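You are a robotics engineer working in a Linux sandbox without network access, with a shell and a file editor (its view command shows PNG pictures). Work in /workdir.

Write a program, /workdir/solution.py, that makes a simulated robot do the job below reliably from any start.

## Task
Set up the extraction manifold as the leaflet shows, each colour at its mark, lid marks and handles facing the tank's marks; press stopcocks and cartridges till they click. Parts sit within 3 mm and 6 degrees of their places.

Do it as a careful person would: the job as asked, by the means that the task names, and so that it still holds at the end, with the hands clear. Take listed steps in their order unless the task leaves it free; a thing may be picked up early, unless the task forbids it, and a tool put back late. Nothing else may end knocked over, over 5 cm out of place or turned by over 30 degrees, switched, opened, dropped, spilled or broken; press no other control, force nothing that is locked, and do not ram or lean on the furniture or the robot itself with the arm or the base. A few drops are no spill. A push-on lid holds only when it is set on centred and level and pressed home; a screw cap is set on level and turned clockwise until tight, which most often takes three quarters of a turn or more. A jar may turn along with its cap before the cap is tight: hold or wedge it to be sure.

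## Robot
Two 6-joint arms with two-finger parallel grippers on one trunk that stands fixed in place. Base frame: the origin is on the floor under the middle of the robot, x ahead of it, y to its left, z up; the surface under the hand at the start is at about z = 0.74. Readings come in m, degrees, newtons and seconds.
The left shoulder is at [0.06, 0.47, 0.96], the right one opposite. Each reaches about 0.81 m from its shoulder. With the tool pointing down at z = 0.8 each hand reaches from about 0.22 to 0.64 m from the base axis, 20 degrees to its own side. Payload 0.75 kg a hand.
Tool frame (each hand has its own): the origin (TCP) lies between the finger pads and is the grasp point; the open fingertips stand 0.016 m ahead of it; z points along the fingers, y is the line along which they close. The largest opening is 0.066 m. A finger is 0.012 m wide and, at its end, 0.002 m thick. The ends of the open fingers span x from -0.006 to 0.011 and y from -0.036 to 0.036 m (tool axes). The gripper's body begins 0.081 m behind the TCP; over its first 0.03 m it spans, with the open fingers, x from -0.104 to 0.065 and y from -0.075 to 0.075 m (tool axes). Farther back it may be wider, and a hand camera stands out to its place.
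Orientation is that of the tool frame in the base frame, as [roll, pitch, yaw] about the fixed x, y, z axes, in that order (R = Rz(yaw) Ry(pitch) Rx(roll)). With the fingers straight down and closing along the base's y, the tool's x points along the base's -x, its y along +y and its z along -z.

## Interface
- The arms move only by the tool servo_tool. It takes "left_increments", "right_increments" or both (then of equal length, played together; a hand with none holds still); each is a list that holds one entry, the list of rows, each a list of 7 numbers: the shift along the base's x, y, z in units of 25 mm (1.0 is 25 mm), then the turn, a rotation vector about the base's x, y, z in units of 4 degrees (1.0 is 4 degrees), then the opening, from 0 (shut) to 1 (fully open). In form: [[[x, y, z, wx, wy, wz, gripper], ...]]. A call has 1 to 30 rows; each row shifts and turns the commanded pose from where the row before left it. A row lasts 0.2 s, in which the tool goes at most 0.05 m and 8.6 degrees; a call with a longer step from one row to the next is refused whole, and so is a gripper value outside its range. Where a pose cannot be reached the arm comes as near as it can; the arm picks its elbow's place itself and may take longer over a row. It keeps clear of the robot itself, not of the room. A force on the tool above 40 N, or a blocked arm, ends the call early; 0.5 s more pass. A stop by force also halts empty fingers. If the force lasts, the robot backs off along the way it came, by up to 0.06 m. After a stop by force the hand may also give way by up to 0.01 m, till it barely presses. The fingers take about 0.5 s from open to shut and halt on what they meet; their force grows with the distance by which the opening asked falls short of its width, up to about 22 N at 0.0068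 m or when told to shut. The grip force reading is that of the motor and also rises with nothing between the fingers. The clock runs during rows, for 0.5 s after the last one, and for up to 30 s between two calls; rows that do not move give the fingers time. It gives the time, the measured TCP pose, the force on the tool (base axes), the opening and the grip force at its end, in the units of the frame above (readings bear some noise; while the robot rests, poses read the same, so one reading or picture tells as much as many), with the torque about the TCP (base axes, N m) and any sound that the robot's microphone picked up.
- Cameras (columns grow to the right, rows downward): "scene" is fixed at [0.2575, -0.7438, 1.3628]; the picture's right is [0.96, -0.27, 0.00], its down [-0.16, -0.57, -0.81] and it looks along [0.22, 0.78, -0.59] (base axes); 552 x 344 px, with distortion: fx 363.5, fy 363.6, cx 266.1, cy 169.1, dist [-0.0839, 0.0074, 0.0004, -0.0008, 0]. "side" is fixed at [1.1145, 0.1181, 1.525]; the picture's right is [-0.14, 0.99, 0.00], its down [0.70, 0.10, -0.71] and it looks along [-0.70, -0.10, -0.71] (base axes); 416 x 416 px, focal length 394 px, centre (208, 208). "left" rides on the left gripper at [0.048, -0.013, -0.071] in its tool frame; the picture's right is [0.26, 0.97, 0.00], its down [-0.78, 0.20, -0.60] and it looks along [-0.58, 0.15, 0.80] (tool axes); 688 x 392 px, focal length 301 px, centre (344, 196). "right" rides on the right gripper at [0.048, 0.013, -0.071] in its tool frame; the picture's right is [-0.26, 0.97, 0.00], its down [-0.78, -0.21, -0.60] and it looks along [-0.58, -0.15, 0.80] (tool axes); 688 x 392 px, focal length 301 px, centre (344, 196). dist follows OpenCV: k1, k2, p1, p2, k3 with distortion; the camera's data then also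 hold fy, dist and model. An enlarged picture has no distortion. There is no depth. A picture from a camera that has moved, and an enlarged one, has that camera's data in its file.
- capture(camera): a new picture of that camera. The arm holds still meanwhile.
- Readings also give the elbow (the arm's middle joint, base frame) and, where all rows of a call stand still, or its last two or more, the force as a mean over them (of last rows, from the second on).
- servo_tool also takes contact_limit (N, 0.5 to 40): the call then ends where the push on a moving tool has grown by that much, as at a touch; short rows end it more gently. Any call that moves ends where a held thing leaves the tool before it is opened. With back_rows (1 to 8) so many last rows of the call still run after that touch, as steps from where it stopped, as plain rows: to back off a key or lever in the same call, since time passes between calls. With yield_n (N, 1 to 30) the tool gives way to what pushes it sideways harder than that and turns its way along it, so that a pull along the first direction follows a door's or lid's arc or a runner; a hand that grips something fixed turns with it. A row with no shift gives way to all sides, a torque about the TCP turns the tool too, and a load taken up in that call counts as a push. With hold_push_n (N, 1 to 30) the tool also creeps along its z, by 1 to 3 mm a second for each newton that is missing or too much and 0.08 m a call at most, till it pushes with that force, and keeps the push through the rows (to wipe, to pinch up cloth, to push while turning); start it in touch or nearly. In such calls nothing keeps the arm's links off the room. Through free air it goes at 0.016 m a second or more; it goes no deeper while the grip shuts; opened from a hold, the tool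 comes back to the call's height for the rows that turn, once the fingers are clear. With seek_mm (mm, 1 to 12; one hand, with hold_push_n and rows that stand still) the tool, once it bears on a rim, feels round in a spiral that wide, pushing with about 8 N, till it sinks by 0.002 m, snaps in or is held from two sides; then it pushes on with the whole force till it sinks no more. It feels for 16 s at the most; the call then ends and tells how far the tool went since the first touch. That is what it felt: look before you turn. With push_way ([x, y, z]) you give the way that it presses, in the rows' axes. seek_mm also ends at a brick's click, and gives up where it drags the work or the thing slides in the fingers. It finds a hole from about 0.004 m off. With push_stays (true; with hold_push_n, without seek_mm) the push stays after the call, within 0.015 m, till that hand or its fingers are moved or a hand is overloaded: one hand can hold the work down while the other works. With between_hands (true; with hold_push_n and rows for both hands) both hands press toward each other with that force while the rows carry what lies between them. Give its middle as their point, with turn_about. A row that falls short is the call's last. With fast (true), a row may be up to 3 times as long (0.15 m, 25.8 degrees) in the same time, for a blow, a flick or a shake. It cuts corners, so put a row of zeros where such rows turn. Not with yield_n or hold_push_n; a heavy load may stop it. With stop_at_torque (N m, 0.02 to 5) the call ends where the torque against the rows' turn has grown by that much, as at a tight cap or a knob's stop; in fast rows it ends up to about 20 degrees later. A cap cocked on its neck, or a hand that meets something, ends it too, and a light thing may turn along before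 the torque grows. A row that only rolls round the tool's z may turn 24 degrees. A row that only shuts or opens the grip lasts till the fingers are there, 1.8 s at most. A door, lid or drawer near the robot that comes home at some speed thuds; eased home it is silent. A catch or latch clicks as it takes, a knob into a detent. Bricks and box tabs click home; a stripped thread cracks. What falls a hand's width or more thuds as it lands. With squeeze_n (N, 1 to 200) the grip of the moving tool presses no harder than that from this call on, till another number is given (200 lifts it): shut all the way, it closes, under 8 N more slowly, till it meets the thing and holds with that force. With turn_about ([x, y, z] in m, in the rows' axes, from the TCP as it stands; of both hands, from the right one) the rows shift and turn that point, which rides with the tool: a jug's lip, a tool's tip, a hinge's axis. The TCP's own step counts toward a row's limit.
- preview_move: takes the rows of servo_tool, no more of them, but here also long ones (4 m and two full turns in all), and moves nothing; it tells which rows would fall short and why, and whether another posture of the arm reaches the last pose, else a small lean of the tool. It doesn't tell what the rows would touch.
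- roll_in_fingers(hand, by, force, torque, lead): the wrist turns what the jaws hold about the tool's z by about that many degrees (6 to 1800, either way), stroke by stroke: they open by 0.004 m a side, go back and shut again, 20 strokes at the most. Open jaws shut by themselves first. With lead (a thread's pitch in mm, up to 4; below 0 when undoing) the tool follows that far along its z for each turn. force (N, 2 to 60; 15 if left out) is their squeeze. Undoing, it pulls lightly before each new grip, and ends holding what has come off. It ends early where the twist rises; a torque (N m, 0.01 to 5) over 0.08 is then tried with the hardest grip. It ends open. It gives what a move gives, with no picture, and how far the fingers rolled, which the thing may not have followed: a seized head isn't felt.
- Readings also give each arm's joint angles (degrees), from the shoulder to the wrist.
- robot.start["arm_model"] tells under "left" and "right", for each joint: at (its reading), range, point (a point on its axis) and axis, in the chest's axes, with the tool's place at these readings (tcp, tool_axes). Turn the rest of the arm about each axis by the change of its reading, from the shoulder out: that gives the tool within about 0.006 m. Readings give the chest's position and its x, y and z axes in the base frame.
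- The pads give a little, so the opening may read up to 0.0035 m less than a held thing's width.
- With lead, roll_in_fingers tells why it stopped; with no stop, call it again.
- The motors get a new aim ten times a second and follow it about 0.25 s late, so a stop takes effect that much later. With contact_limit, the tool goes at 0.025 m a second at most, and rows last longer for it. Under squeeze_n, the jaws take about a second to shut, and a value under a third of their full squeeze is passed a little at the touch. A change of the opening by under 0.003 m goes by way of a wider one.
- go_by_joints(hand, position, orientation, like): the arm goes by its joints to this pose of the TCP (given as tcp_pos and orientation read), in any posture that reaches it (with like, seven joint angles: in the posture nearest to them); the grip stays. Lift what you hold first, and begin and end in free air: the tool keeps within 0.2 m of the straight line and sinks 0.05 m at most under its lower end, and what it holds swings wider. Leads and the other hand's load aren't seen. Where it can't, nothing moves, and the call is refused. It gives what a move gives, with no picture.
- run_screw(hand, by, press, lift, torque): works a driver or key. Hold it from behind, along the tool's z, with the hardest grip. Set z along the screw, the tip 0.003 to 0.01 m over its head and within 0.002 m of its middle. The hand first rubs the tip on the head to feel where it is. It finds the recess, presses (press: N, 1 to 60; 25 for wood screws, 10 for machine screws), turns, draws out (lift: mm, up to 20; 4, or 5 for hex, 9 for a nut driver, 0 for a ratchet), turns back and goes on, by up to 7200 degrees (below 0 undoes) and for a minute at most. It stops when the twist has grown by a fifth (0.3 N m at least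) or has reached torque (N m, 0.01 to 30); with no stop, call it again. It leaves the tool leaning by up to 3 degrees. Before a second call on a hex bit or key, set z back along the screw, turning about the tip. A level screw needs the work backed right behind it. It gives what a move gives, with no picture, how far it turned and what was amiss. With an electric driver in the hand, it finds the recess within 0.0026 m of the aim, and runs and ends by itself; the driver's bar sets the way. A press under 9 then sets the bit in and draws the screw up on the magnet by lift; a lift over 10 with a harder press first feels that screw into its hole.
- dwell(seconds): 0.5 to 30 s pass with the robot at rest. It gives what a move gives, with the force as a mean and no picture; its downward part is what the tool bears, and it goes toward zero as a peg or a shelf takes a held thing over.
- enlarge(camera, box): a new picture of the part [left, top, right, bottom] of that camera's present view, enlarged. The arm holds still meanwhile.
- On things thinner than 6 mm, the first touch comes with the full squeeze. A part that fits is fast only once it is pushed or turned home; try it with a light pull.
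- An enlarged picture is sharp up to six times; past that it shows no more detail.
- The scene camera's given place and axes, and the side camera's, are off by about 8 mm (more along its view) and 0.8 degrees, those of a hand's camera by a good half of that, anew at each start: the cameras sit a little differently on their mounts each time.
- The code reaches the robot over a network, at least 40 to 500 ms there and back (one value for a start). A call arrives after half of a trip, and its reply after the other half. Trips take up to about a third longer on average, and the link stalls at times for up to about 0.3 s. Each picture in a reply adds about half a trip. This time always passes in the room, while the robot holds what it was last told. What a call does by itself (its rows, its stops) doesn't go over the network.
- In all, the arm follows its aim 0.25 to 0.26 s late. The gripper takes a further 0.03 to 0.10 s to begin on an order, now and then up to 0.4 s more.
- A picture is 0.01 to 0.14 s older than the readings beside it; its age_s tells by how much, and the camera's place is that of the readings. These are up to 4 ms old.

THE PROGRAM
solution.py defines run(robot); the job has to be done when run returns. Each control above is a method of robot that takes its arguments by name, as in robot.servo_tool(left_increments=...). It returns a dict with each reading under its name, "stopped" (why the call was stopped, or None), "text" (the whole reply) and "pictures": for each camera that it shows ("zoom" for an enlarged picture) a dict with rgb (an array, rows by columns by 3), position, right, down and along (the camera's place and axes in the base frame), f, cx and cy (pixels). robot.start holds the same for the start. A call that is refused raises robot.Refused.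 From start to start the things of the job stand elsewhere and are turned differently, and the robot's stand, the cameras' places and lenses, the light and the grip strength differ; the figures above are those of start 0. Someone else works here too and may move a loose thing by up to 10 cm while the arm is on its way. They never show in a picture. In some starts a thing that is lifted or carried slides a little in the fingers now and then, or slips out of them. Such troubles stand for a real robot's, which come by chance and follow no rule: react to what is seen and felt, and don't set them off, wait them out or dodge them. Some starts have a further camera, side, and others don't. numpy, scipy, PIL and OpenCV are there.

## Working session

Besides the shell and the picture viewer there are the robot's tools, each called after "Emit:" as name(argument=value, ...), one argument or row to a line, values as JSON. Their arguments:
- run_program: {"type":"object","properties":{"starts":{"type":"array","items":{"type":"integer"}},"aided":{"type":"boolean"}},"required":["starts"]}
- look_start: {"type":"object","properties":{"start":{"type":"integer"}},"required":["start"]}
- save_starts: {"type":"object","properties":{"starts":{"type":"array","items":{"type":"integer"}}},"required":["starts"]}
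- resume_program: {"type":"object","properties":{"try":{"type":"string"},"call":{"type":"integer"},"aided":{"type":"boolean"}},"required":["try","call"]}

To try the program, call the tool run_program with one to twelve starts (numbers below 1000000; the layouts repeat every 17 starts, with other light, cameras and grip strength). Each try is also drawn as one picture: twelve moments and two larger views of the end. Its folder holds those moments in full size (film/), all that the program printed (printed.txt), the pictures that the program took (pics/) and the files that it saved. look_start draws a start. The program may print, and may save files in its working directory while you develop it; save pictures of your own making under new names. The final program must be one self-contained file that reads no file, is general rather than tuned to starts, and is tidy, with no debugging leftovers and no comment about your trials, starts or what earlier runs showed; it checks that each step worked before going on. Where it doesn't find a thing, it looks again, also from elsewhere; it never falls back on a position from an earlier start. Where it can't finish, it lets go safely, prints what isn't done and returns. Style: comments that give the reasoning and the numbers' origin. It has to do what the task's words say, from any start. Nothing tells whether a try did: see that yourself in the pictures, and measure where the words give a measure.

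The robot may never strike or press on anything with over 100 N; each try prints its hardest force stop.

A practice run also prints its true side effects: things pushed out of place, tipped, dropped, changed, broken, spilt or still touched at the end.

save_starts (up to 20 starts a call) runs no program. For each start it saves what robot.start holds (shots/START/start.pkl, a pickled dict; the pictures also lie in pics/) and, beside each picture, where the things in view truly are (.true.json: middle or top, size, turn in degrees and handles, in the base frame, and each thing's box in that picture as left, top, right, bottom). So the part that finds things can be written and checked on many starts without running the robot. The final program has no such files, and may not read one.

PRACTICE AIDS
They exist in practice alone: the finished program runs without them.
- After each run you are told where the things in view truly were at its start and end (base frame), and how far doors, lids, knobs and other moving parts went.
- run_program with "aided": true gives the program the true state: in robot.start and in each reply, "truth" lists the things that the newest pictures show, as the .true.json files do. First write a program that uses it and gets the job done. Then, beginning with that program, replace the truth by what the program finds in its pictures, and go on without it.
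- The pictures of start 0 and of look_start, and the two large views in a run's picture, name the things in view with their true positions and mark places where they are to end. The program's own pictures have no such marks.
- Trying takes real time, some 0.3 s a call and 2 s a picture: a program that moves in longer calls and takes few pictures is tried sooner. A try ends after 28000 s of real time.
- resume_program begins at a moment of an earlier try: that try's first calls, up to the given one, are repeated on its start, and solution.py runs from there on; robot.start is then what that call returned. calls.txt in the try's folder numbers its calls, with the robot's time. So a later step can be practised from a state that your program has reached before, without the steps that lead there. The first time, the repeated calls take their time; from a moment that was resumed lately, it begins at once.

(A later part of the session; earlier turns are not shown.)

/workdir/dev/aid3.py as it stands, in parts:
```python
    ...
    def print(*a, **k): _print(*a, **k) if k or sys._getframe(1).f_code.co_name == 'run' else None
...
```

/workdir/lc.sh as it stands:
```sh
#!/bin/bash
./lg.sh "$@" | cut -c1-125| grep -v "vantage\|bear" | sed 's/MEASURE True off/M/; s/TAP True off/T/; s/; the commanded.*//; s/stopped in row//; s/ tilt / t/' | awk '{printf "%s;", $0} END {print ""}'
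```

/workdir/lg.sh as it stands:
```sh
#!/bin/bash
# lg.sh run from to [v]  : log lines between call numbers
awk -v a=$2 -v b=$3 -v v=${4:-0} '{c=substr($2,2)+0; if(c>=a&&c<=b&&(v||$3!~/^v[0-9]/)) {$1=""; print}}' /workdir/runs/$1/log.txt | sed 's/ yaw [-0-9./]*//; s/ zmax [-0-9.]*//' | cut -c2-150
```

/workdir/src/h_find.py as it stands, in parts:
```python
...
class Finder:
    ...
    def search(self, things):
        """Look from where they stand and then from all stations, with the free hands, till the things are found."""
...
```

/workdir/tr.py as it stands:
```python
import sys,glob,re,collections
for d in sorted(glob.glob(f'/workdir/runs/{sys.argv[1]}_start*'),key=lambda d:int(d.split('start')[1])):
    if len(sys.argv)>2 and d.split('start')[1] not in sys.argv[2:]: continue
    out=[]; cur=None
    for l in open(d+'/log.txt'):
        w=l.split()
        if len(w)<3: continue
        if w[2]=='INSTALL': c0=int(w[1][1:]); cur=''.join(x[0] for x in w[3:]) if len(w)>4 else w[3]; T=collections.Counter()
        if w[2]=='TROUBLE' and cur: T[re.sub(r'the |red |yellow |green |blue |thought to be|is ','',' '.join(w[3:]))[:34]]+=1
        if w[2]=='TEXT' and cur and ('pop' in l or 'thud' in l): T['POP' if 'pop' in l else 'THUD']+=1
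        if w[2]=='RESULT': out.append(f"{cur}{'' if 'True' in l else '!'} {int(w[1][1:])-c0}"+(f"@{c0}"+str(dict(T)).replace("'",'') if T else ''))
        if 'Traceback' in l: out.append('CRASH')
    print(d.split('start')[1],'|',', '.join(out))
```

Emit:
run_program(
  starts=[36,37,40,41,45,46,47,49,66,38],
  aided=true,
)

```text
start 36: the program ran to its end; ended at 2007 s after 860 calls; force stops 0; side effects: none; picture: runs/026_start36/film.png
truly, at the start (base frame, m): glass manifold tank middle [0.51, -0.06, 0.795], turned -94.0 degrees; white tube rack middle [0.326, 0.319, 0.79], turned -86.0 degrees; manifold lid middle [0.557, 0.25, 0.768], turned -90.0 degrees; red collection tube middle [0.4, 0.224, 0.789], turned -90.0 degrees; yellow collection tube middle [0.4, 0.328, 0.789], turned -90.0 degrees; green collection tube middle [0.4, 0.172, 0.789], turned -90.0 degrees; blue collection tube middle [0.4, 0.276, 0.789], turned -90.0 degrees; red stopcock middle [0.297, -0.219, 0.75], turned -119.0 degrees; red extraction cartridge middle [0.607, -0.314, 0.749], turned -1.0 degrees; yellow stopcock middle [0.419, -0.061, 0.75], turned 61.0 degrees; yellow extraction cartridge middle [0.49, -0.267, 0.757], turned 126.0 degrees; green stopcock middle [0.295, -0.36, 0.75], turned -62.0 degrees; green extraction cartridge middle [0.582, -0.361, 0.752], turned -92.0 degrees; blue stopcock middle [0.603, -0.041, 0.75], turned -159.0 degrees; blue extraction cartridge middle [0.326, -0.299, 0.749], turned 45.0 degrees; manifold tube board middle [0.475, 0.25, 0.756], turned -90.0 degrees
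truly, at the end (base frame, m): glass manifold tank middle [0.465, -0.046, 0.795], turned -116.0 degrees; white tube rack middle [0.47, -0.032, 0.801], turned 64.0 degrees; manifold lid middle [0.47, -0.032, 0.848], turned -116.0 degrees; yellow collection tube middle [0.48, -0.013, 0.801], turned -54.0 degrees; green collection tube middle [0.46, -0.049, 0.801], turned 180.0 degrees; blue collection tube middle [0.443, -0.086, 0.801], turned 179.0 degrees; red stopcock middle [0.494, 0.023, 0.877], turned -115.0 degrees; red extraction cartridge middle [0.497, 0.022, 0.921], turned 135.0 degrees; yellow stopcock middle [0.476, -0.013, 0.877], turned -116.0 degrees; yellow extraction cartridge middle [0.479, -0.014, 0.921], turned 89.0 degrees; green stopcock middle [0.458, -0.049, 0.877], turned -115.0 degrees; green extraction cartridge middle [0.462, -0.05, 0.921], turned 127.0 degrees; blue stopcock middle [0.44, -0.084, 0.877], turned -114.0 degrees; blue extraction cartridge middle [0.444, -0.086, 0.921], turned 66.0 degrees; manifold cartridge board middle [0.476, -0.352, 0.759], turned -92.0 degrees; manifold tube board middle [0.474, 0.25, 0.756], turned -90.0 degrees
seated 14 missing 0 860 295 4203 196 331

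start 37: the program ran to its end; ended at 1905 s after 866 calls; force stops 0; side effects: none; picture: runs/026_start37/film.png
truly, at the start (base frame, m): glass manifold tank middle [0.57, -0.05, 0.795], turned -90.0 degrees; white tube rack middle [0.449, 0.02, 0.789], turned -79.0 degrees; manifold lid middle [0.607, 0.25, 0.768], turned -90.0 degrees; red collection tube middle [0.45, 0.224, 0.789], turned -90.0 degrees; yellow collection tube middle [0.45, 0.328, 0.789], turned -90.0 degrees; green collection tube middle [0.45, 0.172, 0.789], turned -90.0 degrees; blue collection tube middle [0.45, 0.276, 0.789], turned -90.0 degrees; red stopcock middle [0.52, -0.48, 0.75], turned -11.0 degrees; red extraction cartridge middle [0.69, -0.155, 0.749], turned -166.0 degrees; yellow stopcock middle [0.568, -0.507, 0.75], turned -51.0 degrees; yellow extraction cartridge middle [0.407, -0.305, 0.749], turned -133.0 degrees; green stopcock middle [0.639, -0.452, 0.75], turned -90.0 degrees; green extraction cartridge middle [0.606, -0.248, 0.756], turned 27.0 degrees; blue stopcock middle [0.628, -0.388, 0.747], turned 138.0 degrees; blue extraction cartridge middle [0.426, -0.437, 0.749], turned -169.0 degrees; manifold cartridge board middle [0.525, -0.36, 0.759], turned -90.0 degrees
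truly, at the end (base frame, m): glass manifold tank middle [0.54, -0.045, 0.795], turned -104.0 degrees; white tube rack middle [0.543, -0.028, 0.801], turned -104.0 degrees; manifold lid middle [0.544, -0.029, 0.848], turned -103.0 degrees; red collection tube middle [0.557, 0.031, 0.801], turned -68.0 degrees; yellow collection tube middle [0.547, -0.007, 0.801], turned 139.0 degrees; green collection tube middle [0.538, -0.047, 0.801], turned 165.0 degrees; blue collection tube middle [0.528, -0.086, 0.801], turned -169.0 degrees; red stopcock middle [0.554, 0.03, 0.877], turned -103.0 degrees; red extraction cartridge middle [0.558, 0.029, 0.921], turned 134.0 degrees; yellow stopcock middle [0.545, -0.009, 0.877], turned -103.0 degrees; yellow extraction cartridge middle [0.548, -0.01, 0.921], turned 97.0 degrees; green stopcock middle [0.535, -0.048, 0.877], turned -103.0 degrees; green extraction cartridge middle [0.539, -0.049, 0.921], turned 102.0 degrees; blue stopcock middle [0.526, -0.087, 0.877], turned -102.0 degrees; blue extraction cartridge middle [0.529, -0.088, 0.921], turned -135.0 degrees; manifold cartridge board middle [0.525, -0.36, 0.759], turned -90.0 degrees
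seated 14 missing 0 866 309 3851 231 348

start 40: the program ran to its end; ended at 1666 s after 866 calls; force stops 0; side effects: none; picture: runs/026_start40/film.png
truly, at the start (base frame, m): glass manifold tank middle [0.436, 0.009, 0.795], turned -13.0 degrees; white tube rack middle [0.425, 0.3, 0.793], turned -90.0 degrees; manifold lid middle [0.507, 0.3, 0.768], turned -90.0 degrees; red collection tube middle [0.35, 0.274, 0.789], turned -90.0 degrees; yellow collection tube middle [0.35, 0.378, 0.789], turned -90.0 degrees; green collection tube middle [0.35, 0.222, 0.789], turned -90.0 degrees; blue collection tube middle [0.35, 0.326, 0.789], turned -90.0 degrees; red stopcock middle [0.303, -0.198, 0.75], turned 0.0 degrees; red extraction cartridge middle [0.529, -0.335, 0.749], turned -13.0 degrees; yellow stopcock middle [0.296, -0.401, 0.75], turned -113.0 degrees; yellow extraction cartridge middle [0.357, -0.154, 0.749], turned 21.0 degrees; green stopcock middle [0.53, -0.094, 0.75], turned -158.0 degrees; green extraction cartridge middle [0.596, -0.145, 0.749], turned -4.0 degrees; blue stopcock middle [0.546, -0.203, 0.75], turned 110.0 degrees; blue extraction cartridge middle [0.484, -0.458, 0.749], turned -20.0 degrees; manifold cartridge board middle [0.425, -0.31, 0.759], turned -90.0 degrees
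truly, at the end (base frame, m): glass manifold tank middle [0.436, 0.009, 0.795], turned -13.0 degrees; white tube rack middle [0.422, 0.012, 0.801], turned 167.0 degrees; manifold lid middle [0.422, 0.013, 0.848], turned -13.0 degrees; red collection tube middle [0.364, 0.026, 0.801], turned -140.0 degrees; yellow collection tube middle [0.402, 0.016, 0.801], turned -160.0 degrees; green collection tube middle [0.441, 0.007, 0.801], turned -155.0 degrees; blue collection tube middle [0.48, -0.001, 0.801], turned -103.0 degrees; red stopcock middle [0.362, 0.023, 0.877], turned -14.0 degrees; red extraction cartridge middle [0.363, 0.026, 0.921], turned 134.0 degrees; yellow stopcock middle [0.401, 0.014, 0.877], turned -14.0 degrees; yellow extraction cartridge middle [0.402, 0.017, 0.921], turned -152.0 degrees; green stopcock middle [0.44, 0.005, 0.877], turned -11.0 degrees; green extraction cartridge middle [0.441, 0.008, 0.921], turned 165.0 degrees; blue stopcock middle [0.479, -0.004, 0.877], turned -15.0 degrees; blue extraction cartridge middle [0.48, -0.001, 0.921], turned 176.0 degrees; manifold cartridge board middle [0.425, -0.31, 0.759], turned -90.0 degrees
seated 14 missing 0 866 306 3533 203 327

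start 41: the program ran to its end; ended at 1466 s after 782 calls; force stops 0; side effects: none; picture: runs/026_start41/film.png
truly, at the start (base frame, m): glass manifold tank middle [0.411, -0.06, 0.795], turned -88.0 degrees; white tube rack middle [0.445, 0.311, 0.793], turned -91.0 degrees; manifold lid middle [0.557, 0.25, 0.768], turned -90.0 degrees; red collection tube middle [0.4, 0.224, 0.789], turned -90.0 degrees; yellow collection tube middle [0.4, 0.328, 0.789], turned -90.0 degrees; green collection tube middle [0.4, 0.172, 0.789], turned -90.0 degrees; blue collection tube middle [0.4, 0.276, 0.789], turned -90.0 degrees; red stopcock middle [0.342, -0.322, 0.75], turned 109.0 degrees; red extraction cartridge middle [0.641, -0.366, 0.749], turned -155.0 degrees; yellow stopcock middle [0.47, -0.22, 0.75], turned -105.0 degrees; yellow extraction cartridge middle [0.308, -0.238, 0.749], turned 126.0 degrees; green stopcock middle [0.534, -0.257, 0.75], turned -8.0 degrees; green extraction cartridge middle [0.342, -0.45, 0.749], turned -61.0 degrees; blue stopcock middle [0.517, -0.033, 0.75], turned 47.0 degrees; blue extraction cartridge middle [0.37, -0.293, 0.749], turned -6.0 degrees; manifold tube board middle [0.475, 0.25, 0.756], turned -90.0 degrees
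truly, at the end (base frame, m): glass manifold tank middle [0.411, -0.06, 0.795], turned -87.0 degrees; white tube rack middle [0.411, -0.045, 0.801], turned -87.0 degrees; manifold lid middle [0.41, -0.044, 0.848], turned -87.0 degrees; blue collection tube middle [0.414, -0.105, 0.801], turned -67.0 degrees; red extraction cartridge middle [0.407, 0.016, 0.921], turned -144.0 degrees; yellow stopcock middle [0.405, -0.024, 0.877], turned -87.0 degrees; yellow extraction cartridge middle [0.409, -0.024, 0.921], turned 89.0 degrees; green stopcock middle [0.407, -0.064, 0.877], turned -87.0 degrees; green extraction cartridge middle [0.411, -0.064, 0.921], turned 86.0 degrees; blue stopcock middle [0.409, -0.104, 0.877], turned -88.0 degrees; blue extraction cartridge middle [0.413, -0.104, 0.921], turned 100.0 degrees; manifold cartridge board middle [0.492, -0.4, 0.759], turned -87.0 degrees; manifold tube board middle [0.475, 0.25, 0.756], turned -90.0 degrees
seated 14 missing 0 782 282 3094 194 331

start 45: the program ran to its end; ended at 1801 s after 918 calls; force stops 0; side effects: none; picture: runs/026_start45/film.png
truly, at the start (base frame, m): glass manifold tank middle [0.612, 0.096, 0.795], turned -84.0 degrees; white tube rack middle [0.525, 0.4, 0.793], turned -90.0 degrees; manifold lid middle [0.607, 0.4, 0.768], turned -90.0 degrees; red collection tube middle [0.45, 0.374, 0.789], turned -90.0 degrees; yellow collection tube middle [0.45, 0.478, 0.789], turned -90.0 degrees; green collection tube middle [0.45, 0.322, 0.789], turned -90.0 degrees; blue collection tube middle [0.45, 0.426, 0.789], turned -90.0 degrees; red stopcock middle [0.651, -0.206, 0.75], turned 115.0 degrees; red extraction cartridge middle [0.53, -0.272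, 0.757], turned 150.0 degrees; yellow stopcock middle [0.433, -0.362, 0.75], turned 52.0 degrees; yellow extraction cartridge middle [0.396, -0.094, 0.749], turned -144.0 degrees; green stopcock middle [0.474, 0.144, 0.75], turned 11.0 degrees; green extraction cartridge middle [0.581, -0.348, 0.749], turned -66.0 degrees; blue stopcock middle [0.703, -0.26, 0.75], turned 91.0 degrees; blue extraction cartridge middle [0.644, -0.089, 0.749], turned -120.0 degrees; manifold cartridge board middle [0.525, -0.21, 0.759], turned -90.0 degrees
truly, at the end (base frame, m): glass manifold tank middle [0.612, 0.096, 0.795], turned -84.0 degrees; white tube rack middle [0.61, 0.113, 0.801], turned -84.0 degrees; manifold lid middle [0.609, 0.112, 0.848], turned -84.0 degrees; red collection tube middle [0.604, 0.173, 0.801], turned -82.0 degrees; yellow collection tube middle [0.608, 0.133, 0.801], turned -126.0 degrees; green collection tube middle [0.612, 0.093, 0.801], turned -147.0 degrees; blue collection tube middle [0.615, 0.053, 0.801], turned 141.0 degrees; red stopcock middle [0.599, 0.171, 0.877], turned -84.0 degrees; red extraction cartridge middle [0.603, 0.172, 0.921], turned -166.0 degrees; yellow stopcock middle [0.603, 0.132, 0.877], turned -86.0 degrees; yellow extraction cartridge middle [0.607, 0.132, 0.921], turned 27.0 degrees; green stopcock middle [0.607, 0.092, 0.877], turned -83.0 degrees; green extraction cartridge middle [0.612, 0.093, 0.921], turned -100.0 degrees; blue stopcock middle [0.611, 0.052, 0.877], turned -83.0 degrees; blue extraction cartridge middle [0.615, 0.053, 0.921], turned 98.0 degrees; manifold tube board middle [0.525, 0.4, 0.756], turned -90.0 degrees
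seated 14 missing 0 918 331 3877 234 326

start 46: the program ran to its end; ended at 1451 s after 763 calls; force stops 0; side effects: none; picture: runs/026_start46/film.png
truly, at the start (base frame, m): glass manifold tank middle [0.465, 0.041, 0.795], turned 107.0 degrees; white tube rack middle [0.416, 0.383, 0.793], turned 97.0 degrees; manifold lid middle [0.507, 0.35, 0.768], turned -90.0 degrees; red collection tube middle [0.35, 0.324, 0.789], turned -90.0 degrees; yellow collection tube middle [0.35, 0.428, 0.789], turned -90.0 degrees; green collection tube middle [0.35, 0.272, 0.789], turned -90.0 degrees; blue collection tube middle [0.35, 0.376, 0.789], turned -90.0 degrees; red stopcock middle [0.322, -0.309, 0.747], turned 122.0 degrees; red extraction cartridge middle [0.559, -0.351, 0.749], turned 23.0 degrees; yellow stopcock middle [0.281, 0.064, 0.75], turned -174.0 degrees; yellow extraction cartridge middle [0.383, -0.404, 0.749], turned 55.0 degrees; green stopcock middle [0.427, -0.254, 0.757], turned 31.0 degrees; green extraction cartridge middle [0.34, -0.035, 0.749], turned 77.0 degrees; blue stopcock middle [0.321, -0.209, 0.747], turned 10.0 degrees; blue extraction cartridge middle [0.321, -0.378, 0.749], turned 7.0 degrees; manifold tube board middle [0.425, 0.35, 0.756], turned -90.0 degrees
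truly, at the end (base frame, m): glass manifold tank middle [0.465, 0.041, 0.795], turned 107.0 degrees; white tube rack middle [0.468, 0.027, 0.801], turned 107.0 degrees; manifold lid middle [0.469, 0.025, 0.848], turned 107.0 degrees; green collection tube middle [0.462, 0.045, 0.801], turned -61.0 degrees; blue collection tube middle [0.451, 0.084, 0.801], turned -71.0 degrees; red stopcock middle [0.49, -0.032, 0.877], turned 106.0 degrees; red extraction cartridge middle [0.486, -0.033, 0.921], turned 30.0 degrees; yellow stopcock middle [0.478, 0.007, 0.877], turned 107.0 degrees; yellow extraction cartridge middle [0.475, 0.006, 0.921], turned 78.0 degrees; green stopcock middle [0.467, 0.045, 0.877], turned 108.0 degrees; green extraction cartridge middle [0.463, 0.044, 0.921], turned 90.0 degrees; blue stopcock middle [0.455, 0.083, 0.877], turned 105.0 degrees; blue extraction cartridge middle [0.452, 0.082, 0.921], turned 49.0 degrees; manifold tube board middle [0.425, 0.35, 0.756], turned -90.0 degrees; manifold cartridge board middle [0.425, -0.26, 0.759], turned -90.0 degrees
seated 14 missing 0 763 280 3019 198 330

start 47: the program ran to its end; ended at 1493 s after 739 calls; force stops 0; side effects: none; picture: runs/026_start47/film.png
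truly, at the start (base frame, m): glass manifold tank middle [0.43, 0.049, 0.795], turned 167.0 degrees; white tube rack middle [0.49, 0.398, 0.793], turned -90.0 degrees; manifold lid middle [0.557, 0.35, 0.768], turned -90.0 degrees; red collection tube middle [0.4, 0.324, 0.789], turned -90.0 degrees; yellow collection tube middle [0.4, 0.428, 0.789], turned -90.0 degrees; green collection tube middle [0.4, 0.272, 0.789], turned -90.0 degrees; blue collection tube middle [0.4, 0.376, 0.789], turned -90.0 degrees; red stopcock middle [0.402, -0.267, 0.757], turned 113.0 degrees; red extraction cartridge middle [0.361, -0.236, 0.751], turned -92.0 degrees; yellow stopcock middle [0.493, -0.412, 0.75], turned -172.0 degrees; yellow extraction cartridge middle [0.51, -0.384, 0.749], turned 84.0 degrees; green stopcock middle [0.469, -0.257, 0.757], turned -32.0 degrees; green extraction cartridge middle [0.501, -0.107, 0.749], turned 25.0 degrees; blue stopcock middle [0.638, -0.136, 0.75], turned 71.0 degrees; blue extraction cartridge middle [0.597, -0.324, 0.749], turned 94.0 degrees; manifold cartridge board middle [0.475, -0.26, 0.759], turned -90.0 degrees
truly, at the end (base frame, m): glass manifold tank middle [0.43, 0.049, 0.795], turned 167.0 degrees; white tube rack middle [0.444, 0.045, 0.801], turned 167.0 degrees; manifold lid middle [0.445, 0.044, 0.848], turned 167.0 degrees; green collection tube middle [0.424, 0.05, 0.801], turned -150.0 degrees; blue collection tube middle [0.385, 0.059, 0.801], turned -175.0 degrees; red extraction cartridge middle [0.504, 0.03, 0.921], turned 150.0 degrees; yellow extraction cartridge middle [0.465, 0.039, 0.921], turned 88.0 degrees; green stopcock middle [0.427, 0.052, 0.877], turned 165.0 degrees; green extraction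 cartridge middle [0.426, 0.048, 0.921], turned 88.0 degrees; blue stopcock middle [0.388, 0.061, 0.877], turned 167.0 degrees; blue extraction cartridge middle [0.387, 0.057, 0.921], turned 80.0 degrees; manifold tube board middle [0.475, 0.35, 0.756], turned -90.0 degrees; manifold cartridge board middle [0.475, -0.26, 0.759], turned -90.0 degrees
seated 14 missing 0 739 294 2993 189 330

start 49: the program ran to its end; ended at 1844 s after 1328 calls; force stops 0; side effects: none; picture: runs/026_start49/film.png
truly, at the start (base frame, m): glass manifold tank middle [0.573, -0.065, 0.795], turned 88.0 degrees; white tube rack middle [0.467, 0.262, 0.793], turned 87.0 degrees; manifold lid middle [0.557, 0.25, 0.768], turned -90.0 degrees; red collection tube middle [0.4, 0.224, 0.789], turned -90.0 degrees; yellow collection tube middle [0.4, 0.328, 0.789], turned -90.0 degrees; green collection tube middle [0.4, 0.172, 0.789], turned -90.0 degrees; blue collection tube middle [0.4, 0.276, 0.789], turned -90.0 degrees; red stopcock middle [0.571, -0.405, 0.757], turned 58.0 degrees; red extraction cartridge middle [0.455, -0.079, 0.749], turned 88.0 degrees; yellow stopcock middle [0.337, -0.226, 0.75], turned 171.0 degrees; yellow extraction cartridge middle [0.54, -0.457, 0.756], turned -161.0 degrees; green stopcock middle [0.665, -0.357, 0.75], turned 69.0 degrees; green extraction cartridge middle [0.376, -0.291, 0.749], turned -168.0 degrees; blue stopcock middle [0.39, -0.111, 0.75], turned -7.0 degrees; blue extraction cartridge middle [0.467, -0.494, 0.752], turned 136.0 degrees; manifold tube board middle [0.475, 0.25, 0.756], turned -90.0 degrees
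truly, at the end (base frame, m): glass manifold tank middle [0.573, -0.066, 0.795], turned 88.0 degrees; white tube rack middle [0.57, -0.084, 0.801], turned 88.0 degrees; manifold lid middle [0.571, -0.082, 0.848], turned 88.0 degrees; red stopcock middle [0.572, -0.142, 0.877], turned 88.0 degrees; red extraction cartridge middle [0.569, -0.142, 0.921], turned 67.0 degrees; yellow stopcock middle [0.574, -0.102, 0.877], turned 88.0 degrees; yellow extraction cartridge middle [0.57, -0.102, 0.921], turned 97.0 degrees; green stopcock middle [0.576, -0.063, 0.877], turned 87.0 degrees; green extraction cartridge middle [0.572, -0.063, 0.921], turned -14.0 degrees; blue stopcock middle [0.578, -0.022, 0.878], turned 88.0 degrees; blue extraction cartridge middle [0.417, -0.182, 0.749], turned -114.0 degrees; extraction manifold leaflet middle [0.77, -0.05, 0.873], turned -90.0 degrees; manifold tube board middle [0.475, 0.25, 0.756], turned -90.0 degrees; manifold cartridge board middle [0.504, -0.356, 0.759], turned -85.0 degrees
seated 13 missing 0 1328 727 4071 272 329

start 66: the program ran to its end; ended at 1596 s after 850 calls; force stops 0; side effects: none; picture: runs/026_start66/film.png
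truly, at the start (base frame, m): glass manifold tank middle [0.573, -0.065, 0.795], turned 88.0 degrees; white tube rack middle [0.467, 0.262, 0.793], turned 87.0 degrees; manifold lid middle [0.557, 0.25, 0.768], turned -90.0 degrees; red collection tube middle [0.4, 0.224, 0.789], turned -90.0 degrees; yellow collection tube middle [0.4, 0.328, 0.789], turned -90.0 degrees; green collection tube middle [0.4, 0.172, 0.789], turned -90.0 degrees; blue collection tube middle [0.4, 0.276, 0.789], turned -90.0 degrees; red stopcock middle [0.571, -0.405, 0.757], turned 58.0 degrees; red extraction cartridge middle [0.455, -0.079, 0.749], turned 88.0 degrees; yellow stopcock middle [0.337, -0.226, 0.75], turned 171.0 degrees; yellow extraction cartridge middle [0.54, -0.457, 0.756], turned -161.0 degrees; green stopcock middle [0.665, -0.357, 0.75], turned 69.0 degrees; green extraction cartridge middle [0.376, -0.291, 0.749], turned -168.0 degrees; blue stopcock middle [0.39, -0.111, 0.75], turned -7.0 degrees; blue extraction cartridge middle [0.467, -0.494, 0.752], turned 136.0 degrees; manifold tube board middle [0.475, 0.25, 0.756], turned -90.0 degrees
truly, at the end (base frame, m): glass manifold tank middle [0.573, -0.065, 0.795], turned 88.0 degrees; white tube rack middle [0.571, -0.081, 0.801], turned 88.0 degrees; manifold lid middle [0.571, -0.082, 0.848], turned 88.0 degrees; red collection tube middle [0.569, -0.14, 0.801], turned 71.0 degrees; green collection tube middle [0.571, -0.061, 0.801], turned -155.0 degrees; blue collection tube middle [0.574, -0.02, 0.801], turned 152.0 degrees; red stopcock middle [0.572, -0.142, 0.877], turned 88.0 degrees; red extraction cartridge middle [0.569, -0.142, 0.921], turned 65.0 degrees; yellow stopcock middle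 [0.574, -0.102, 0.877], turned 88.0 degrees; yellow extraction cartridge middle [0.57, -0.102, 0.921], turned 131.0 degrees; green stopcock middle [0.576, -0.062, 0.877], turned 87.0 degrees; green extraction cartridge middle [0.572, -0.062, 0.921], turned -15.0 degrees; blue stopcock middle [0.577, -0.022, 0.877], turned 90.0 degrees; blue extraction cartridge middle [0.574, -0.023, 0.921], turned 98.0 degrees; manifold cartridge board middle [0.506, -0.357, 0.759], turned -85.0 degrees; manifold tube board middle [0.475, 0.25, 0.756], turned -90.0 degrees
seated 14 missing 0 850 325 3257 291 331

start 38: the program ran to its end; ended at 1575 s after 802 calls; force stops 0; side effects: none; picture: runs/026_start38/film.png
truly, at the start (base frame, m): glass manifold tank middle [0.439, 0.084, 0.795], turned 6.0 degrees; white tube rack middle [0.337, 0.35, 0.791], turned 92.0 degrees; manifold lid middle [0.557, 0.35, 0.768], turned -90.0 degrees; red collection tube middle [0.4, 0.324, 0.789], turned -90.0 degrees; yellow collection tube middle [0.4, 0.428, 0.789], turned -90.0 degrees; green collection tube middle [0.4, 0.272, 0.789], turned -90.0 degrees; blue collection tube middle [0.4, 0.376, 0.789], turned -90.0 degrees; red stopcock middle [0.499, -0.038, 0.75], turned -33.0 degrees; red extraction cartridge middle [0.537, -0.389, 0.749], turned -104.0 degrees; yellow stopcock middle [0.637, -0.114, 0.75], turned 15.0 degrees; yellow extraction cartridge middle [0.426, -0.1, 0.749], turned 29.0 degrees; green stopcock middle [0.391, -0.389, 0.75], turned 119.0 degrees; green extraction cartridge middle [0.464, -0.388, 0.753], turned -179.0 degrees; blue stopcock middle [0.566, -0.207, 0.75], turned -84.0 degrees; blue extraction cartridge middle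 [0.37, -0.202, 0.752], turned 134.0 degrees; manifold tube board middle [0.475, 0.35, 0.756], turned -90.0 degrees
truly, at the end (base frame, m): glass manifold tank middle [0.439, 0.084, 0.795], turned 6.0 degrees; white tube rack middle [0.421, 0.084, 0.801], turned 6.0 degrees; manifold lid middle [0.424, 0.082, 0.848], turned 6.0 degrees; red collection tube middle [0.361, 0.079, 0.801], turned -143.0 degrees; yellow collection tube middle [0.402, 0.082, 0.801], turned -160.0 degrees; red extraction cartridge middle [0.364, 0.076, 0.921], turned 101.0 degrees; yellow stopcock middle [0.404, 0.076, 0.877], turned 7.0 degrees; yellow extraction cartridge middle [0.404, 0.08, 0.921], turned -165.0 degrees; green stopcock middle [0.444, 0.081, 0.877], turned 7.0 degrees; green extraction cartridge middle [0.444, 0.084, 0.921], turned 175.0 degrees; blue stopcock middle [0.484, 0.085, 0.877], turned 5.0 degrees; blue extraction cartridge middle [0.483, 0.088, 0.921], turned -163.0 degrees; manifold tube board middle [0.475, 0.35, 0.756], turned -90.0 degrees; manifold cartridge board middle [0.475, -0.26, 0.759], turned -90.0 degrees
seated 14 missing 0 802 327 3441 203 325
```

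```bash
cd /workdir; python3 tr.py 026 2>&1 | sed -E 's/ [a-z]+ [0-9]+,//g; s/[a-z]+ [0-9]+@[0-9]+\{POP: [0-9]\},?//g' | cut -c1-400; grep -n "blue cartridge" runs/026_start49/log.txt | cut -d: -f2- | cut -c1-170 | awk 'NR<=45'
```

```text
36 | yt 49@166{left hand blocked: 1}, bc 56
37 |   bc 44
38 |   bs 24
40 | rc 80@626{cartridge not where it was : 1}, bc 58
41 |  bc 119@659{cartridge has popped: 1}
45 | lid 48@227{lid not where it was : 1},  gc! 52@637{POP: 1, stopcock has come out: 1, None: 1}, gs 125@689{stopcock not where it was : 1}, gc 57
46 |  bc 48
47 | bc 47
49 | rs! 319@411{stopcock not where it was : 3, None: 1}, rs 221@957{stopcock not where it was : 1}, 
66 | rack 65@80{rack not where it was : 1}, lid 123@301{left arm was stopped: stopped in r: 1, tank not where it was: 1}, bs 99@576{stopcock not where it was : 1}, bc 43
92s c52 v1 rests blue cartridge m0.60 n68 err [-71.7 771.5 43.1] tilt 1.2/80 yaw 0.0/136.0
92s c62 v5 rests blue cartridge m0.89 n76 err [0.4 2.6 1. ] tilt 81.0/80 yaw 135.7/136.0
92s c62 FOUND blue cartridge err [0.9 2.3 -0.1] tilt 81.0/80 yaw 135.7/136.0
216s c99 SURVEY blue cartridge err [0.9 2.3 -0.1] tilt 81.0/80 yaw 135.7/136.0
785s c393 v77 r blue cartridge m0.92 n101 [1. 0.3 0.8 0.6 -0.6 0.3] err [1.8 2.8 1.2] tilt 80.2/80 yaw 136.0/136.0
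798s c402 v78 r blue cartridge m0.84 n100 [1.1 0.2 2.5 -1.4 1.1 1.4] err [1.7 2.6 0.6] tilt 81.9/82 yaw 137.5/136.0
814s c409 v79 r blue cartridge m0.93 n101 [-0.5 -0.3 -1.6 -0.1 -0.2 -0.6] err [-1.1 3.1 0.4] tilt 88.1/88 yaw -113.2/-114.0
1843s c1326 INSTALL blue cartridge
1843s c1328 END blue cartridge truly [-165.3 150.4 -171.7] tilt 88 yaw 158
```

```bash
cd /workdir; grep "red stopcock" runs/026_start49/log.txt | cut -d' ' -f2- | sed 's/red stopcock//' | grep -v "rests.*m0.[0-4]" | cut -c1-125 | head -60
```

```text
c61 v4 rests  m0.77 n61 err [2.9 4. -2.2] tilt 40.0/41 yaw 60.2/58.0
c61 FOUND  err [0.8 3.9 0.7] tilt 40.0/41 yaw 60.2/58.0
c99 SURVEY  err [0.8 3.9 0.7] tilt 40.0/41 yaw 60.2/58.0
c411 INSTALL 
c411 PLAN  1.9R(2,z23 l30) 
c415 v80 r  m0.40 n54 [2.2 1.1 1.3 1.5 -2.1 -7.2] err [1.8 3.5 2.2] tilt 39.2/41 yaw 53.1/58.0
c415 v80 rests  m0.50 n38 err [-0.4 3.9 1.7] tilt 131.9/41 yaw -94.3/58.0
c415 LOSE  sight_lying
c415 TROUBLE the  is not where it was thought to be
c493 v81 rests  m0.80 n41 err [-0.7 6.2 2.5] tilt 40.2/41 yaw 56.4/58.0
c493 FOUND  err [-0.1 3.1 0.6] tilt 40.2/41 yaw 56.4/58.0
c493 PLAN  1.2R(2,z23 l30) 
c497 v82 r  m0.45 n55 [1.4 1.6 0.9 2.1 -0.7 0.7] err [1.2 4.5 1.4] tilt 40.8/41 yaw 57.1/58.0
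c497 LOSE  sight_lying
c497 TROUBLE the  is not where it was thought to be
c510 v83 rests  m0.55 n58 err [1.5 3.6 2.5] tilt 42.1/41 yaw 61.6/58.0
c511 v84 rests  m0.55 n58 err [1.6 3.4 2.6] tilt 42.3/41 yaw 61.7/58.0
c570 v85 rests  m0.76 n42 err [-0.5 5.9 2.7] tilt 40.5/41 yaw 56.0/58.0
c570 FOUND  err [0.1 2.5 0.6] tilt 40.5/41 yaw 56.0/58.0
c570 PLAN  1.2R(2,z23 l30) 
c574 v86 r  m0.39 n54 [1. 0.7 1.1 1.4 -1.3 3.3] err [1.2 3.6 1.7] tilt 40.1/41 yaw 59.3/58.0
c574 LOSE  sight_lying
c574 TROUBLE the  is not where it was thought to be
c730 RESULT  False truly [-263.8 -6.7 -119.4] tilt 41 yaw -30 cpu 27
c957 INSTALL 
c1025 v140 rests  m0.80 n42 err [-0.8 7.2 3.5] tilt 40.5/41 yaw 56.1/58.0
c1025 FOUND  err [-0. 2.5 0.6] tilt 40.5/41 yaw 56.1/58.0
c1025 PLAN  1.2R(2,z23 l30) 
c1029 v141 r  m0.43 n54 [1.3 1.8 1. 2.1 -1.1 1. ] err [1.2 4.2 1.6] tilt 40.7/41 yaw 57.0/58.0
c1029 v141 rests  m0.56 n58 err [1.5 3.5 2.5] tilt 42.2/41 yaw 61.3/58.0
c1029 LOSE  sight_lying
c1029 TROUBLE the  is not where it was thought to be
c1042 v142 rests  m0.52 n53 err [1.4 3.1 2.7] tilt 41.8/41 yaw 62.1/58.0
c1135 v143 rests  m0.75 n64 err [1.5 3.2 -0.4] tilt 41.2/41 yaw 63.9/58.0
c1135 FOUND  err [0.8 3.6 0.5] tilt 41.2/41 yaw 63.9/58.0
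c1135 PLAN  1.2R(2,z23 l30) 
c1138 v144 r  m0.52 n55 [0.6 0.4 1.2 -3.8 1.5 -5.5] err [1. 3.6 1.9] tilt 40.6/41 yaw 58.4/58.0
c1138 v144 rests  m0.60 n59 err [1.3 2.6 3. ] tilt 42.2/41 yaw 62.3/58.0
c1150 v145 r  m0.77 n52 [-1.5 -1. 1. -0. 3.6 1.1] err [1.1 3.5 1.1] tilt 43.3/43 yaw 59.6/59.0
c1150 PLAN  -0.9R(3,z22 l33) 
c1155 v146 r  m0.78 n51 [0.1 0.1 -0.1 -0.1 0.1 0.6] err [-1.5 4. 1.5] tilt 0.6/0 yaw 88.6/88.0
c1155 v147 l  m0.76 n57 [-1.7 -0.5 -0. 1.2 -0.3 -0.3] err [-3.4 3. 1.6] tilt 0.8/0 yaw 87.8/88.0
c1155 v146 r  m0.78 n51 [-0. -0.1 -0.1 -0.7 0.5 0.3] err [-1.5 4. 1.5] tilt 0.6/0 yaw 88.7/88.0
c1155 v147 l  m0.79 n56 [-0.3 0.3 0.1 0.3 0.2 -0.5] err [-1.8 4. 1.7] tilt 0.7/0 yaw 87.8/88.0
c1155 v146 r  m0.75 n50 [-0.1 -0.1 -0.1 -0.6 0.5 0.3] err [-1.5 3.9 1.5] tilt 0.5/0 yaw 88.6/88.0
c1155 v147 l  m0.80 n56 [-0.1 0.1 0. 0.2 0.1 -0.4] err [-1.7 3.9 1.6] tilt 0.6/0 yaw 87.9/88.0
c1162 v148 r  m0.77 n51 [0.3 0.1 -0.3 -0.9 -0.1 -0.1] err [-0.3 4.4 1.1] tilt 0.8/0 yaw 87.6/88.0
c1162 v149 l  m0.69 n53 [-1.3 -1.7 -0.5 -0.7 -0.8 0.1] err [-2.1 2.5 0.9] tilt 0.9/0 yaw 87.8/88.0
c1162 v148 r  m0.77 n51 [0.6 0.7 -0.6 -0.3 -0.1 -0.4] err [-0.3 4.3 1.1] tilt 0.8/0 yaw 87.7/88.0
c1162 v149 l  m0.71 n53 [-0.4 0.4 0.2 -0.1 -0.5 -0.1] err [-1.4 3.9 1.9] tilt 0.7/0 yaw 88.0/88.0
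c1162 v148 r  m0.76 n49 [0.4 0.6 -0.4 -0.2 -0. -0.3] err [-0.4 4.2 1.2] tilt 0.6/0 yaw 87.9/88.0
c1162 v149 l  m0.69 n53 [-0.2 0.1 -0. 0.1 -0.3 -0.2] err [-1.1 3.6 1.6] tilt 0.4/0 yaw 88.0/88.0
c1168 v150 r  m0.73 n51 [0.6 0.7 -0.6 -0.6 0. -0. ] err [-1. 4.1 1.2] tilt 1.0/2 yaw 88.4/88.0
c1168 v151 l  m0.68 n55 [-0.7 -0.5 -0.5 0. -1.2 -0.6] err [-2.6 2.6 1.3] tilt 1.9/2 yaw 87.8/88.0
c1168 v150 r  m0.75 n51 [0.2 0.3 -0.4 -0.7 0.5 0.2] err [-1. 4. 1.2] tilt 1.0/2 yaw 88.3/88.0
c1168 v151 l  m0.69 n54 [0. -0. -0. -0.2 -0.5 -0.3] err [-1.4 3.5 1.6] tilt 1.8/2 yaw 87.8/88.0
c1168 v150 r  m0.71 n49 [0.1 0.2 -0.3 -0.6 0.3 0.2] err [-1.1 3.9 1.3] tilt 1.1/2 yaw 88.3/88.0
c1168 v151 l  m0.71 n54 [0. 0. -0. -0.1 -0.4 -0.3] err [-1.4 3.5 1.6] tilt 1.7/2 yaw 87.9/88.0
c1172 v152 r  m0.72 n37 [0.2 0.4 -0.3 -0.2 0.2 0.1] err [-0.6 4.2 0.7] tilt 1.4/2 yaw 88.0/88.0
c1172 v153 l  m0.67 n42 [-0.8 -1.4 -0.8 0.4 0.3 -1.3] err [-1.6 2.2 0.2] tilt 1.5/2 yaw 86.7/88.0
```

```bash
cd /workdir; for r in 40 45 66; do echo == $r; grep -B3 "LOSE" runs/026_start$r/log.txt | cut -d' ' -f2- | grep -v "^--\|PLAN\|INSTALL" | cut -c1-140; done
```

```text
== 40
c630 v151 r red cartridge m0.03 n79 [-9.7 7.4 0.4 0.3 -0.1 -0.4] err [-7.5 73.9 0.1] tilt 88.3/88 yaw -13.8/-8.0
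c630 LOSE red cartridge sight_lying
== 45
c232 v57 l lid m0.09 n164 [-11.5 -5.2 0.2 0.2 0.1 -0.4] err [76.3 4.6 -0.7] tilt 0.4/0 yaw -90.0/-90.0
c232 LOSE lid sight_lying
c693 v185 l green stopcock m0.33 n70 [-6.5 -3.4 0.9 0.5 5.8 1.1] err [141.3 134.5 131.6] tilt 7.6/87 yaw -81.7/128.0
c693 v185 rests green stopcock m0.39 n65 err [152.8 135. 128.4] tilt 39.3/87 yaw 81.7/128.0
c693 LOSE green stopcock sight_lying
== 66
c94 settle left 5 [1.3 -0.9 3.7 -0.4 -0.2 0.1]
c96 grip left 28.8 28.8 [-1.1 2.5 -15.3]
c98 v11 l rack m0.29 n91 [-0.5 -11.4 -1.7 -10.8 4.7 -1.7] err [-6.1 4.3 15.7] tilt 12.7/0 yaw 84.7/88.0
c98 LOSE rack sight_lying
c314 TROUBLE the left arm was stopped: stopped in row 21 (left hand): the held thing left the tool; the commanded pose is now the measured o
c315 grip right 66.0 66.0 [0.1 0.6 0.6]
c316 grip left 0.0 0.0 [0.5 0.4 0.5]
c316 LOSE lid get_clear
c354 v74 r tank m0.00 n0 [0. 0. 0. 0. 0. 0.] err [-2.4 2.7 0.4] tilt 0.0/0 yaw 88.1/88.0
c354 v75 l lid m0.95 n226 [0. 0.3 0.3 0.1 -0. 0. ] err [-2.3 3.3 0.6] tilt 0.4/0 yaw 88.1/88.0
c354 v75 l tank m0.40 n76 [-0.7 0.8 0.3 0.2 -0.5 -0.1] err [-3.6 3.4 0.7] tilt 0.6/0 yaw 88.0/88.0
c354 LOSE tank measure
c580 v144 r blue stopcock m0.05 n78 [-1.3 22.7 12.3 -0.3 0.3 -0.8] err [-44.7 57.3 12.6] tilt 124.6/124 yaw -7.8/62.0
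c580 v144 rests blue stopcock m0.40 n32 err [-61.9 18. -5.8] tilt 75.2/124 yaw 129.9/62.0
c580 LOSE blue stopcock sight_lying
```

```bash
cd /workdir; f() { ./lg.sh $1 $2 $3 | grep -v "settle\|vantage\| ease \|pressed" | sed "s/TEXT \['heard: //; s/'\] None//; s/MEASURE True off/M/; s/ ang \[[^]]*\]//; s/ cpu.*//" | tr '\n' ';'; echo; echo; }; f 026_start45 637 694; f 026_start41 659 778
```

```text
c637 M [0. -0.1 -0.3] truly [-0.1 0.1 0.3] tilt 1;c637 RESULT yellow cartridge True truly [-0.1 0.1 0.3] tilt 1;c637 INSTALL green cartridge;c637 PLAN green cartridge 1.8R(-0,z21 l75^);c645 grip right 0.0 14.4 [0.7 0.1 0.1];c647 PLAN green cartridge 0.9R(-0,z22 l76^);c653 M [1.4 -1.4 44.7] truly [1.3 1.8 45.2] tilt 1;c657 M [-0.6 -1.3 11.8] truly [1.1 -0.2 12.3] tilt 0;c662 eased [-0.3 -0.1 -2.7];c664 M [-1.1 -0.1 8.6] truly [-0. -1.1 8.3] tilt 1;c665 pop;c670 eased [-0.6 0.4 0.9];c672 M [-0.6 0.2 12.1] truly [-0. -1.1 12.3] tilt 2;c674 TAP True off [4.7 2.9 7.2] truly [-1. 2.7 5.6] tilt 13;c674 TROUBLE the green stopcock has come out;c675 grip left 65.5 65.5 [0.2 0.2 0.4];c676 grip right 0.0 14.4 [0.3 0.1 -0.7];c678 TROUBLE None;c679 grip left 65.5 65.5 [0.1 -0. 0.1];c680 grip right 0.0 14.4 [-0.2 0.4 -0.9];c687 grip right 25.4 25.4 [-0.2 0.8 0.5];c689 RESULT green cartridge False truly [145.4 -205.4 -171.7] tilt 88;c689 INSTALL green stopcock;c689 PLAN green stopcock 0.5L(0,z23 l45);c693 LOSE green stopcock sight_lying;c693 TROUBLE the green stopcock is not where it was thought to be;c694 grip left 21.5 21.5 [0.3 -0.1 0.4];

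c659 M [-0.4 -0.1 -0.1] truly [1. -0.1 -0.7] tilt 1;c659 RESULT green cartridge True truly [1. -0.1 -0.7] tilt 1;c659 INSTALL blue cartridge;c659 PLAN blue cartridge 0.5R(-0,z19 l45);c668 grip right 0.0 14.7 [1.6 0.3 0.4];c670 PLAN blue cartridge -0.6R(-0,z19 l46);c673 snap;c676 M [1. -2.6 43.4] truly [3.1 0.7 44.2] tilt 1;c680 M [1.5 -0.8 13.4] truly [1.2 1.8 13.3] tilt 0;c687 eased [-0. 0.6 0.1];c689 M [0.1 0.8 11.6] truly [0.1 -0.1 11.3] tilt 1;c690 touch off [1.3 1.6 4.8];c690 bear 2;c691 bear 4;c692 bear 7;c693 bear 11;c694 snap;c694 bear 2.5;c697 M [-0.4 0.1 -0.1] truly [1.1 -0.2 0.3] tilt 2;c698 grip right 37.3 37.4 [0. 0.1 0.2];c700 TAP True off [-0.2 -0.1 0.3] truly [-0.1 -0.5 0.6] tilt 0;c701 grip right 0.0 14.7 [0.1 0.4 -0. ];c702 touch off [-0. 0.3 0.1];c702 bear 2;c703 bear 4;c704 bear 7;c705 bear 11;c706 bear 2.5;c708 grip right 37.3 37.4 [0. 0. 0.1];c710 TAP True off [-0.2 -0.1 0.3] truly [-0.1 -0.5 0.6] tilt 0;c713 grip right 0.0 14.7 [0.4 0.2 0.5];c714 touch off [-0.1 -0.4 -0.1];c714 bear 2;c715 bear 4;c716 bear 7;c717 bear 11;c718 bear 2.5;c720 grip right 37.7 37.8 [-0.1 -0.2 -0.2];c722 TAP True off [-0.1 -0.1 0.4] truly [-0.1 -0.5 0.6] tilt 0;c723 grip right 0.0 14.7 [0.1 -0.3 0.2];c724 touch off [0.5 -0.9 0.1];c724 bear 2;c725 bear 4;c726 bear 7;c727 bear 11;c728 bear 2.5;c730 grip right 37.7 37.8 [0. -0.1 -0.1];c732 TAP True off [-0.1 -0.1 0.3] truly [-0.1 -0.5 0.6] tilt 0;c734 grip right 0.0 15.0 [-0.2 0.6 0.1];c735 touch off [0. -0.2 0.1];c735 bear 2;c736 bear 4;c737 bear 7;c738 bear 11;c739 bear 2.5;c741 grip right 37.7 37.8 [0. -0.1 -0.1];c743 TAP True off [-0.1 -0.1 0.4] truly [-0.1 -0.5 0.6] tilt 0;c744 grip right 0.0 14.7 [-0. 0. 0.];c745 touch off [0.3 -0.8 0.1];c745 bear 2;c746 bear 4;c747 bear 7;c748 bear 11;c749 bear 2.5;c751 grip right 37.7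 37.8 [-0.4 0. -0.4];c753 TAP True off [-0.1 -0.1 0.3] truly [-0.1 0.5 0.6] tilt 0;c756 M [-0.2 -0.1 -0.1] truly [0.1 0.9 0.3] tilt 1;c756 TROUBLE the blue cartridge has popped;c757 grip left 65.8 65.8 [-0.2 0.1 -0.1];c758 grip right 37.8 37.8 [0.1 0.1 0.4];c758 PLAN blue cartridge 0.4R(2,z19 l45^);c766 grip right 0.0 14.7 [-0.1 -0.1 0. ];c766 PLAN blue cartridge -1.0R(3,z20 l45^);c767 touch off [-0. 0.1 -0.1];c767 bear 2;c768 bear 4;c769 bear 7;c770 bear 11;c771 bear 2.5;c773 grip right 37.7 37.8 [0.7 -1.5 -1.5];c775 TAP True off [-0.3 -0. 0.5] truly [-0.1 -0.5 0.6] tilt 0;c778 M [0. -0. -0.2] truly [0.1 -0.1 0.3] tilt 0;c778 RESULT blue cartridge True truly [0.1 -0.1 0.3] tilt 0;
```

```bash
cd /workdir; cat > f.sh <<'EOF'
#!/bin/bash
./lg.sh $1 $2 $3 | grep -v "settle\|vantage\| ease \|pressed" | sed "s/TEXT \['heard: //; s/'\] None//; s/MEASURE True off/M/; s/ ang \[[^]]*\]//; s/ cpu.*//" | tr '\n' ';'; echo; echo
EOF
chmod +x f.sh; ./f.sh 026_start41 636 659; grep "heard" runs/026_start41/log.txt | awk '{printf "%s %s %s %s; ", $2,$5,$6,$7}' | sed "s/'\] None//g"; echo; sed -n 668,676p runs/026_start41/calls.txt | tr '\n' ';'; grep -n "heard" dev/dbg.py
```

```text
c636 M [0.5 1. 12. ] truly [-0.9 1. 12.3] tilt 0;c643 eased [0.5 0.2 0.1];c645 M [-0.1 0.2 11.6] truly [0.1 1. 11.3] tilt 0;c646 touch off [0.7 0.7 5.4];c646 bear 2;c647 bear 4;c648 bear 7;c649 snap;c649 bear 11;c650 bear 2.5;c653 M [-0.3 0.2 0. ] truly [1. -0.1 -0.7] tilt 1;c654 grip right 25.7 25.5 [-0.3 -0.9 -1.1];c656 TAP True off [-0.3 -0.3 0.3] truly [-0.2 -0.4 0.6] tilt 0;c659 M [-0.4 -0.1 -0.1] truly [1. -0.1 -0.7] tilt 1;c659 RESULT green cartridge True truly [1. -0.1 -0.7] tilt 1;c659 INSTALL blue cartridge;c659 PLAN blue cartridge 0.5R(-0,z19 l45);

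c308 snap ; c309 pop ; c321 snap ; c329 pop ; c330 snap ; c404 snap ; c470 snap ; c521 snap ; c563 snap ; c606 snap ; c649 snap ; c673 snap ; c694 snap ; 
668 1280.9 s servo_tool;669 1282.9 s servo_tool;670 1283.1 s enlarge;671 1283.5 s capture;672 1288.3 s servo_tool;673 1292.7 s servo_tool;674 1298.4 s servo_tool;675 1298.6 s capture;676 1298.8 s enlarge;
```

```bash
cd /workdir; cat > /tmp/q.py <<'EOF'
import glob,re,collections
C=collections.Counter(); odd=[]
for f in sorted(glob.glob('/workdir/runs/02[2-6]_start*/log.txt')):
    calls={int(l.split()[0]):l.split()[3] for l in open(f.replace('log.txt','calls.txt')) if l[0].isdigit() and len(l.split())>3}
    last=''
    for l in open(f):
        w=l.split()
        if len(w)<3 or w[2][0]=='v': continue
        if w[2]=='TEXT' and re.search('snap|pop',l):
            n=int(w[1][1:]); s='+'.join(re.findall('snap|pop',l))
            C[calls[n-1][:3],calls[n][:3],last,s]+=1
        elif w[2]!='TEXT': last=w[2]+(('-'+('relax' if w[3]=='2.5' else 'press')) if w[2]=='bear' else '')
for k,v in sorted(C.items()): print(k,v)
EOF
python3 /tmp/q.py; grep -n "TEXT" -B8 dev/dbg.py | cut -c1-220 | head -30
```

```text
('enl', 'ser', 'MEASURE', 'pop') 10
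('enl', 'ser', 'MEASURE', 'snap') 25
('enl', 'ser', 'TAP', 'pop') 2
('enl', 'ser', 'TAP', 'snap') 2
('enl', 'ser', 'ease', 'pop') 4
('enl', 'ser', 'settle', 'snap') 4
('ser', 'ser', 'MEASURE', 'pop') 1
('ser', 'ser', 'PLAN', 'snap') 1
('ser', 'ser', 'bear-press', 'pop') 11
('ser', 'ser', 'bear-press', 'snap') 328
('ser', 'ser', 'bear-press', 'snap+pop') 1
('ser', 'ser', 'bear-press', 'snap+snap') 6
('ser', 'ser', 'bear-relax', 'pop') 23
('ser', 'ser', 'ease', 'pop') 6
('ser', 'ser', 'grip', 'pop') 10
('ser', 'ser', 'grip', 'snap') 2
('ser', 'ser', 'pressed', 'pop') 1
('ser', 'ser', 'pressed', 'snap') 3
('ser', 'ser', 'settle', 'pop') 3
('ser', 'ser', 'settle', 'snap') 8
25-        if pic:
26-            DBG['lastpic'] = DBG['calls']
27-            for t in r.get('truth', []): DBG['truth'][_key(t['name'])] = dict(t, call=DBG['calls'])
28-    def __getattr__(s, n):
29-        def f(**k):
30-            if time.time() - T0 > globals().get('MAXREAL', 4300): globals()['MAXREAL'] = 1e9; raise SystemExit
31-            r = getattr(s.r, n)(**k); DBG['calls'] += 1; DBG['pics'] += bool(r.get('pictures')); s.take(r, bool(r.get('pictures')))
32-            odd = [l for l in r['text'].split('\n') if not re.match(r'(time|left|right|chest|stops so|stopped in)', l)] if not r.get('pictures') else []
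33:            if odd or r['stopped']: note('TEXT', odd, r['stopped'])
```

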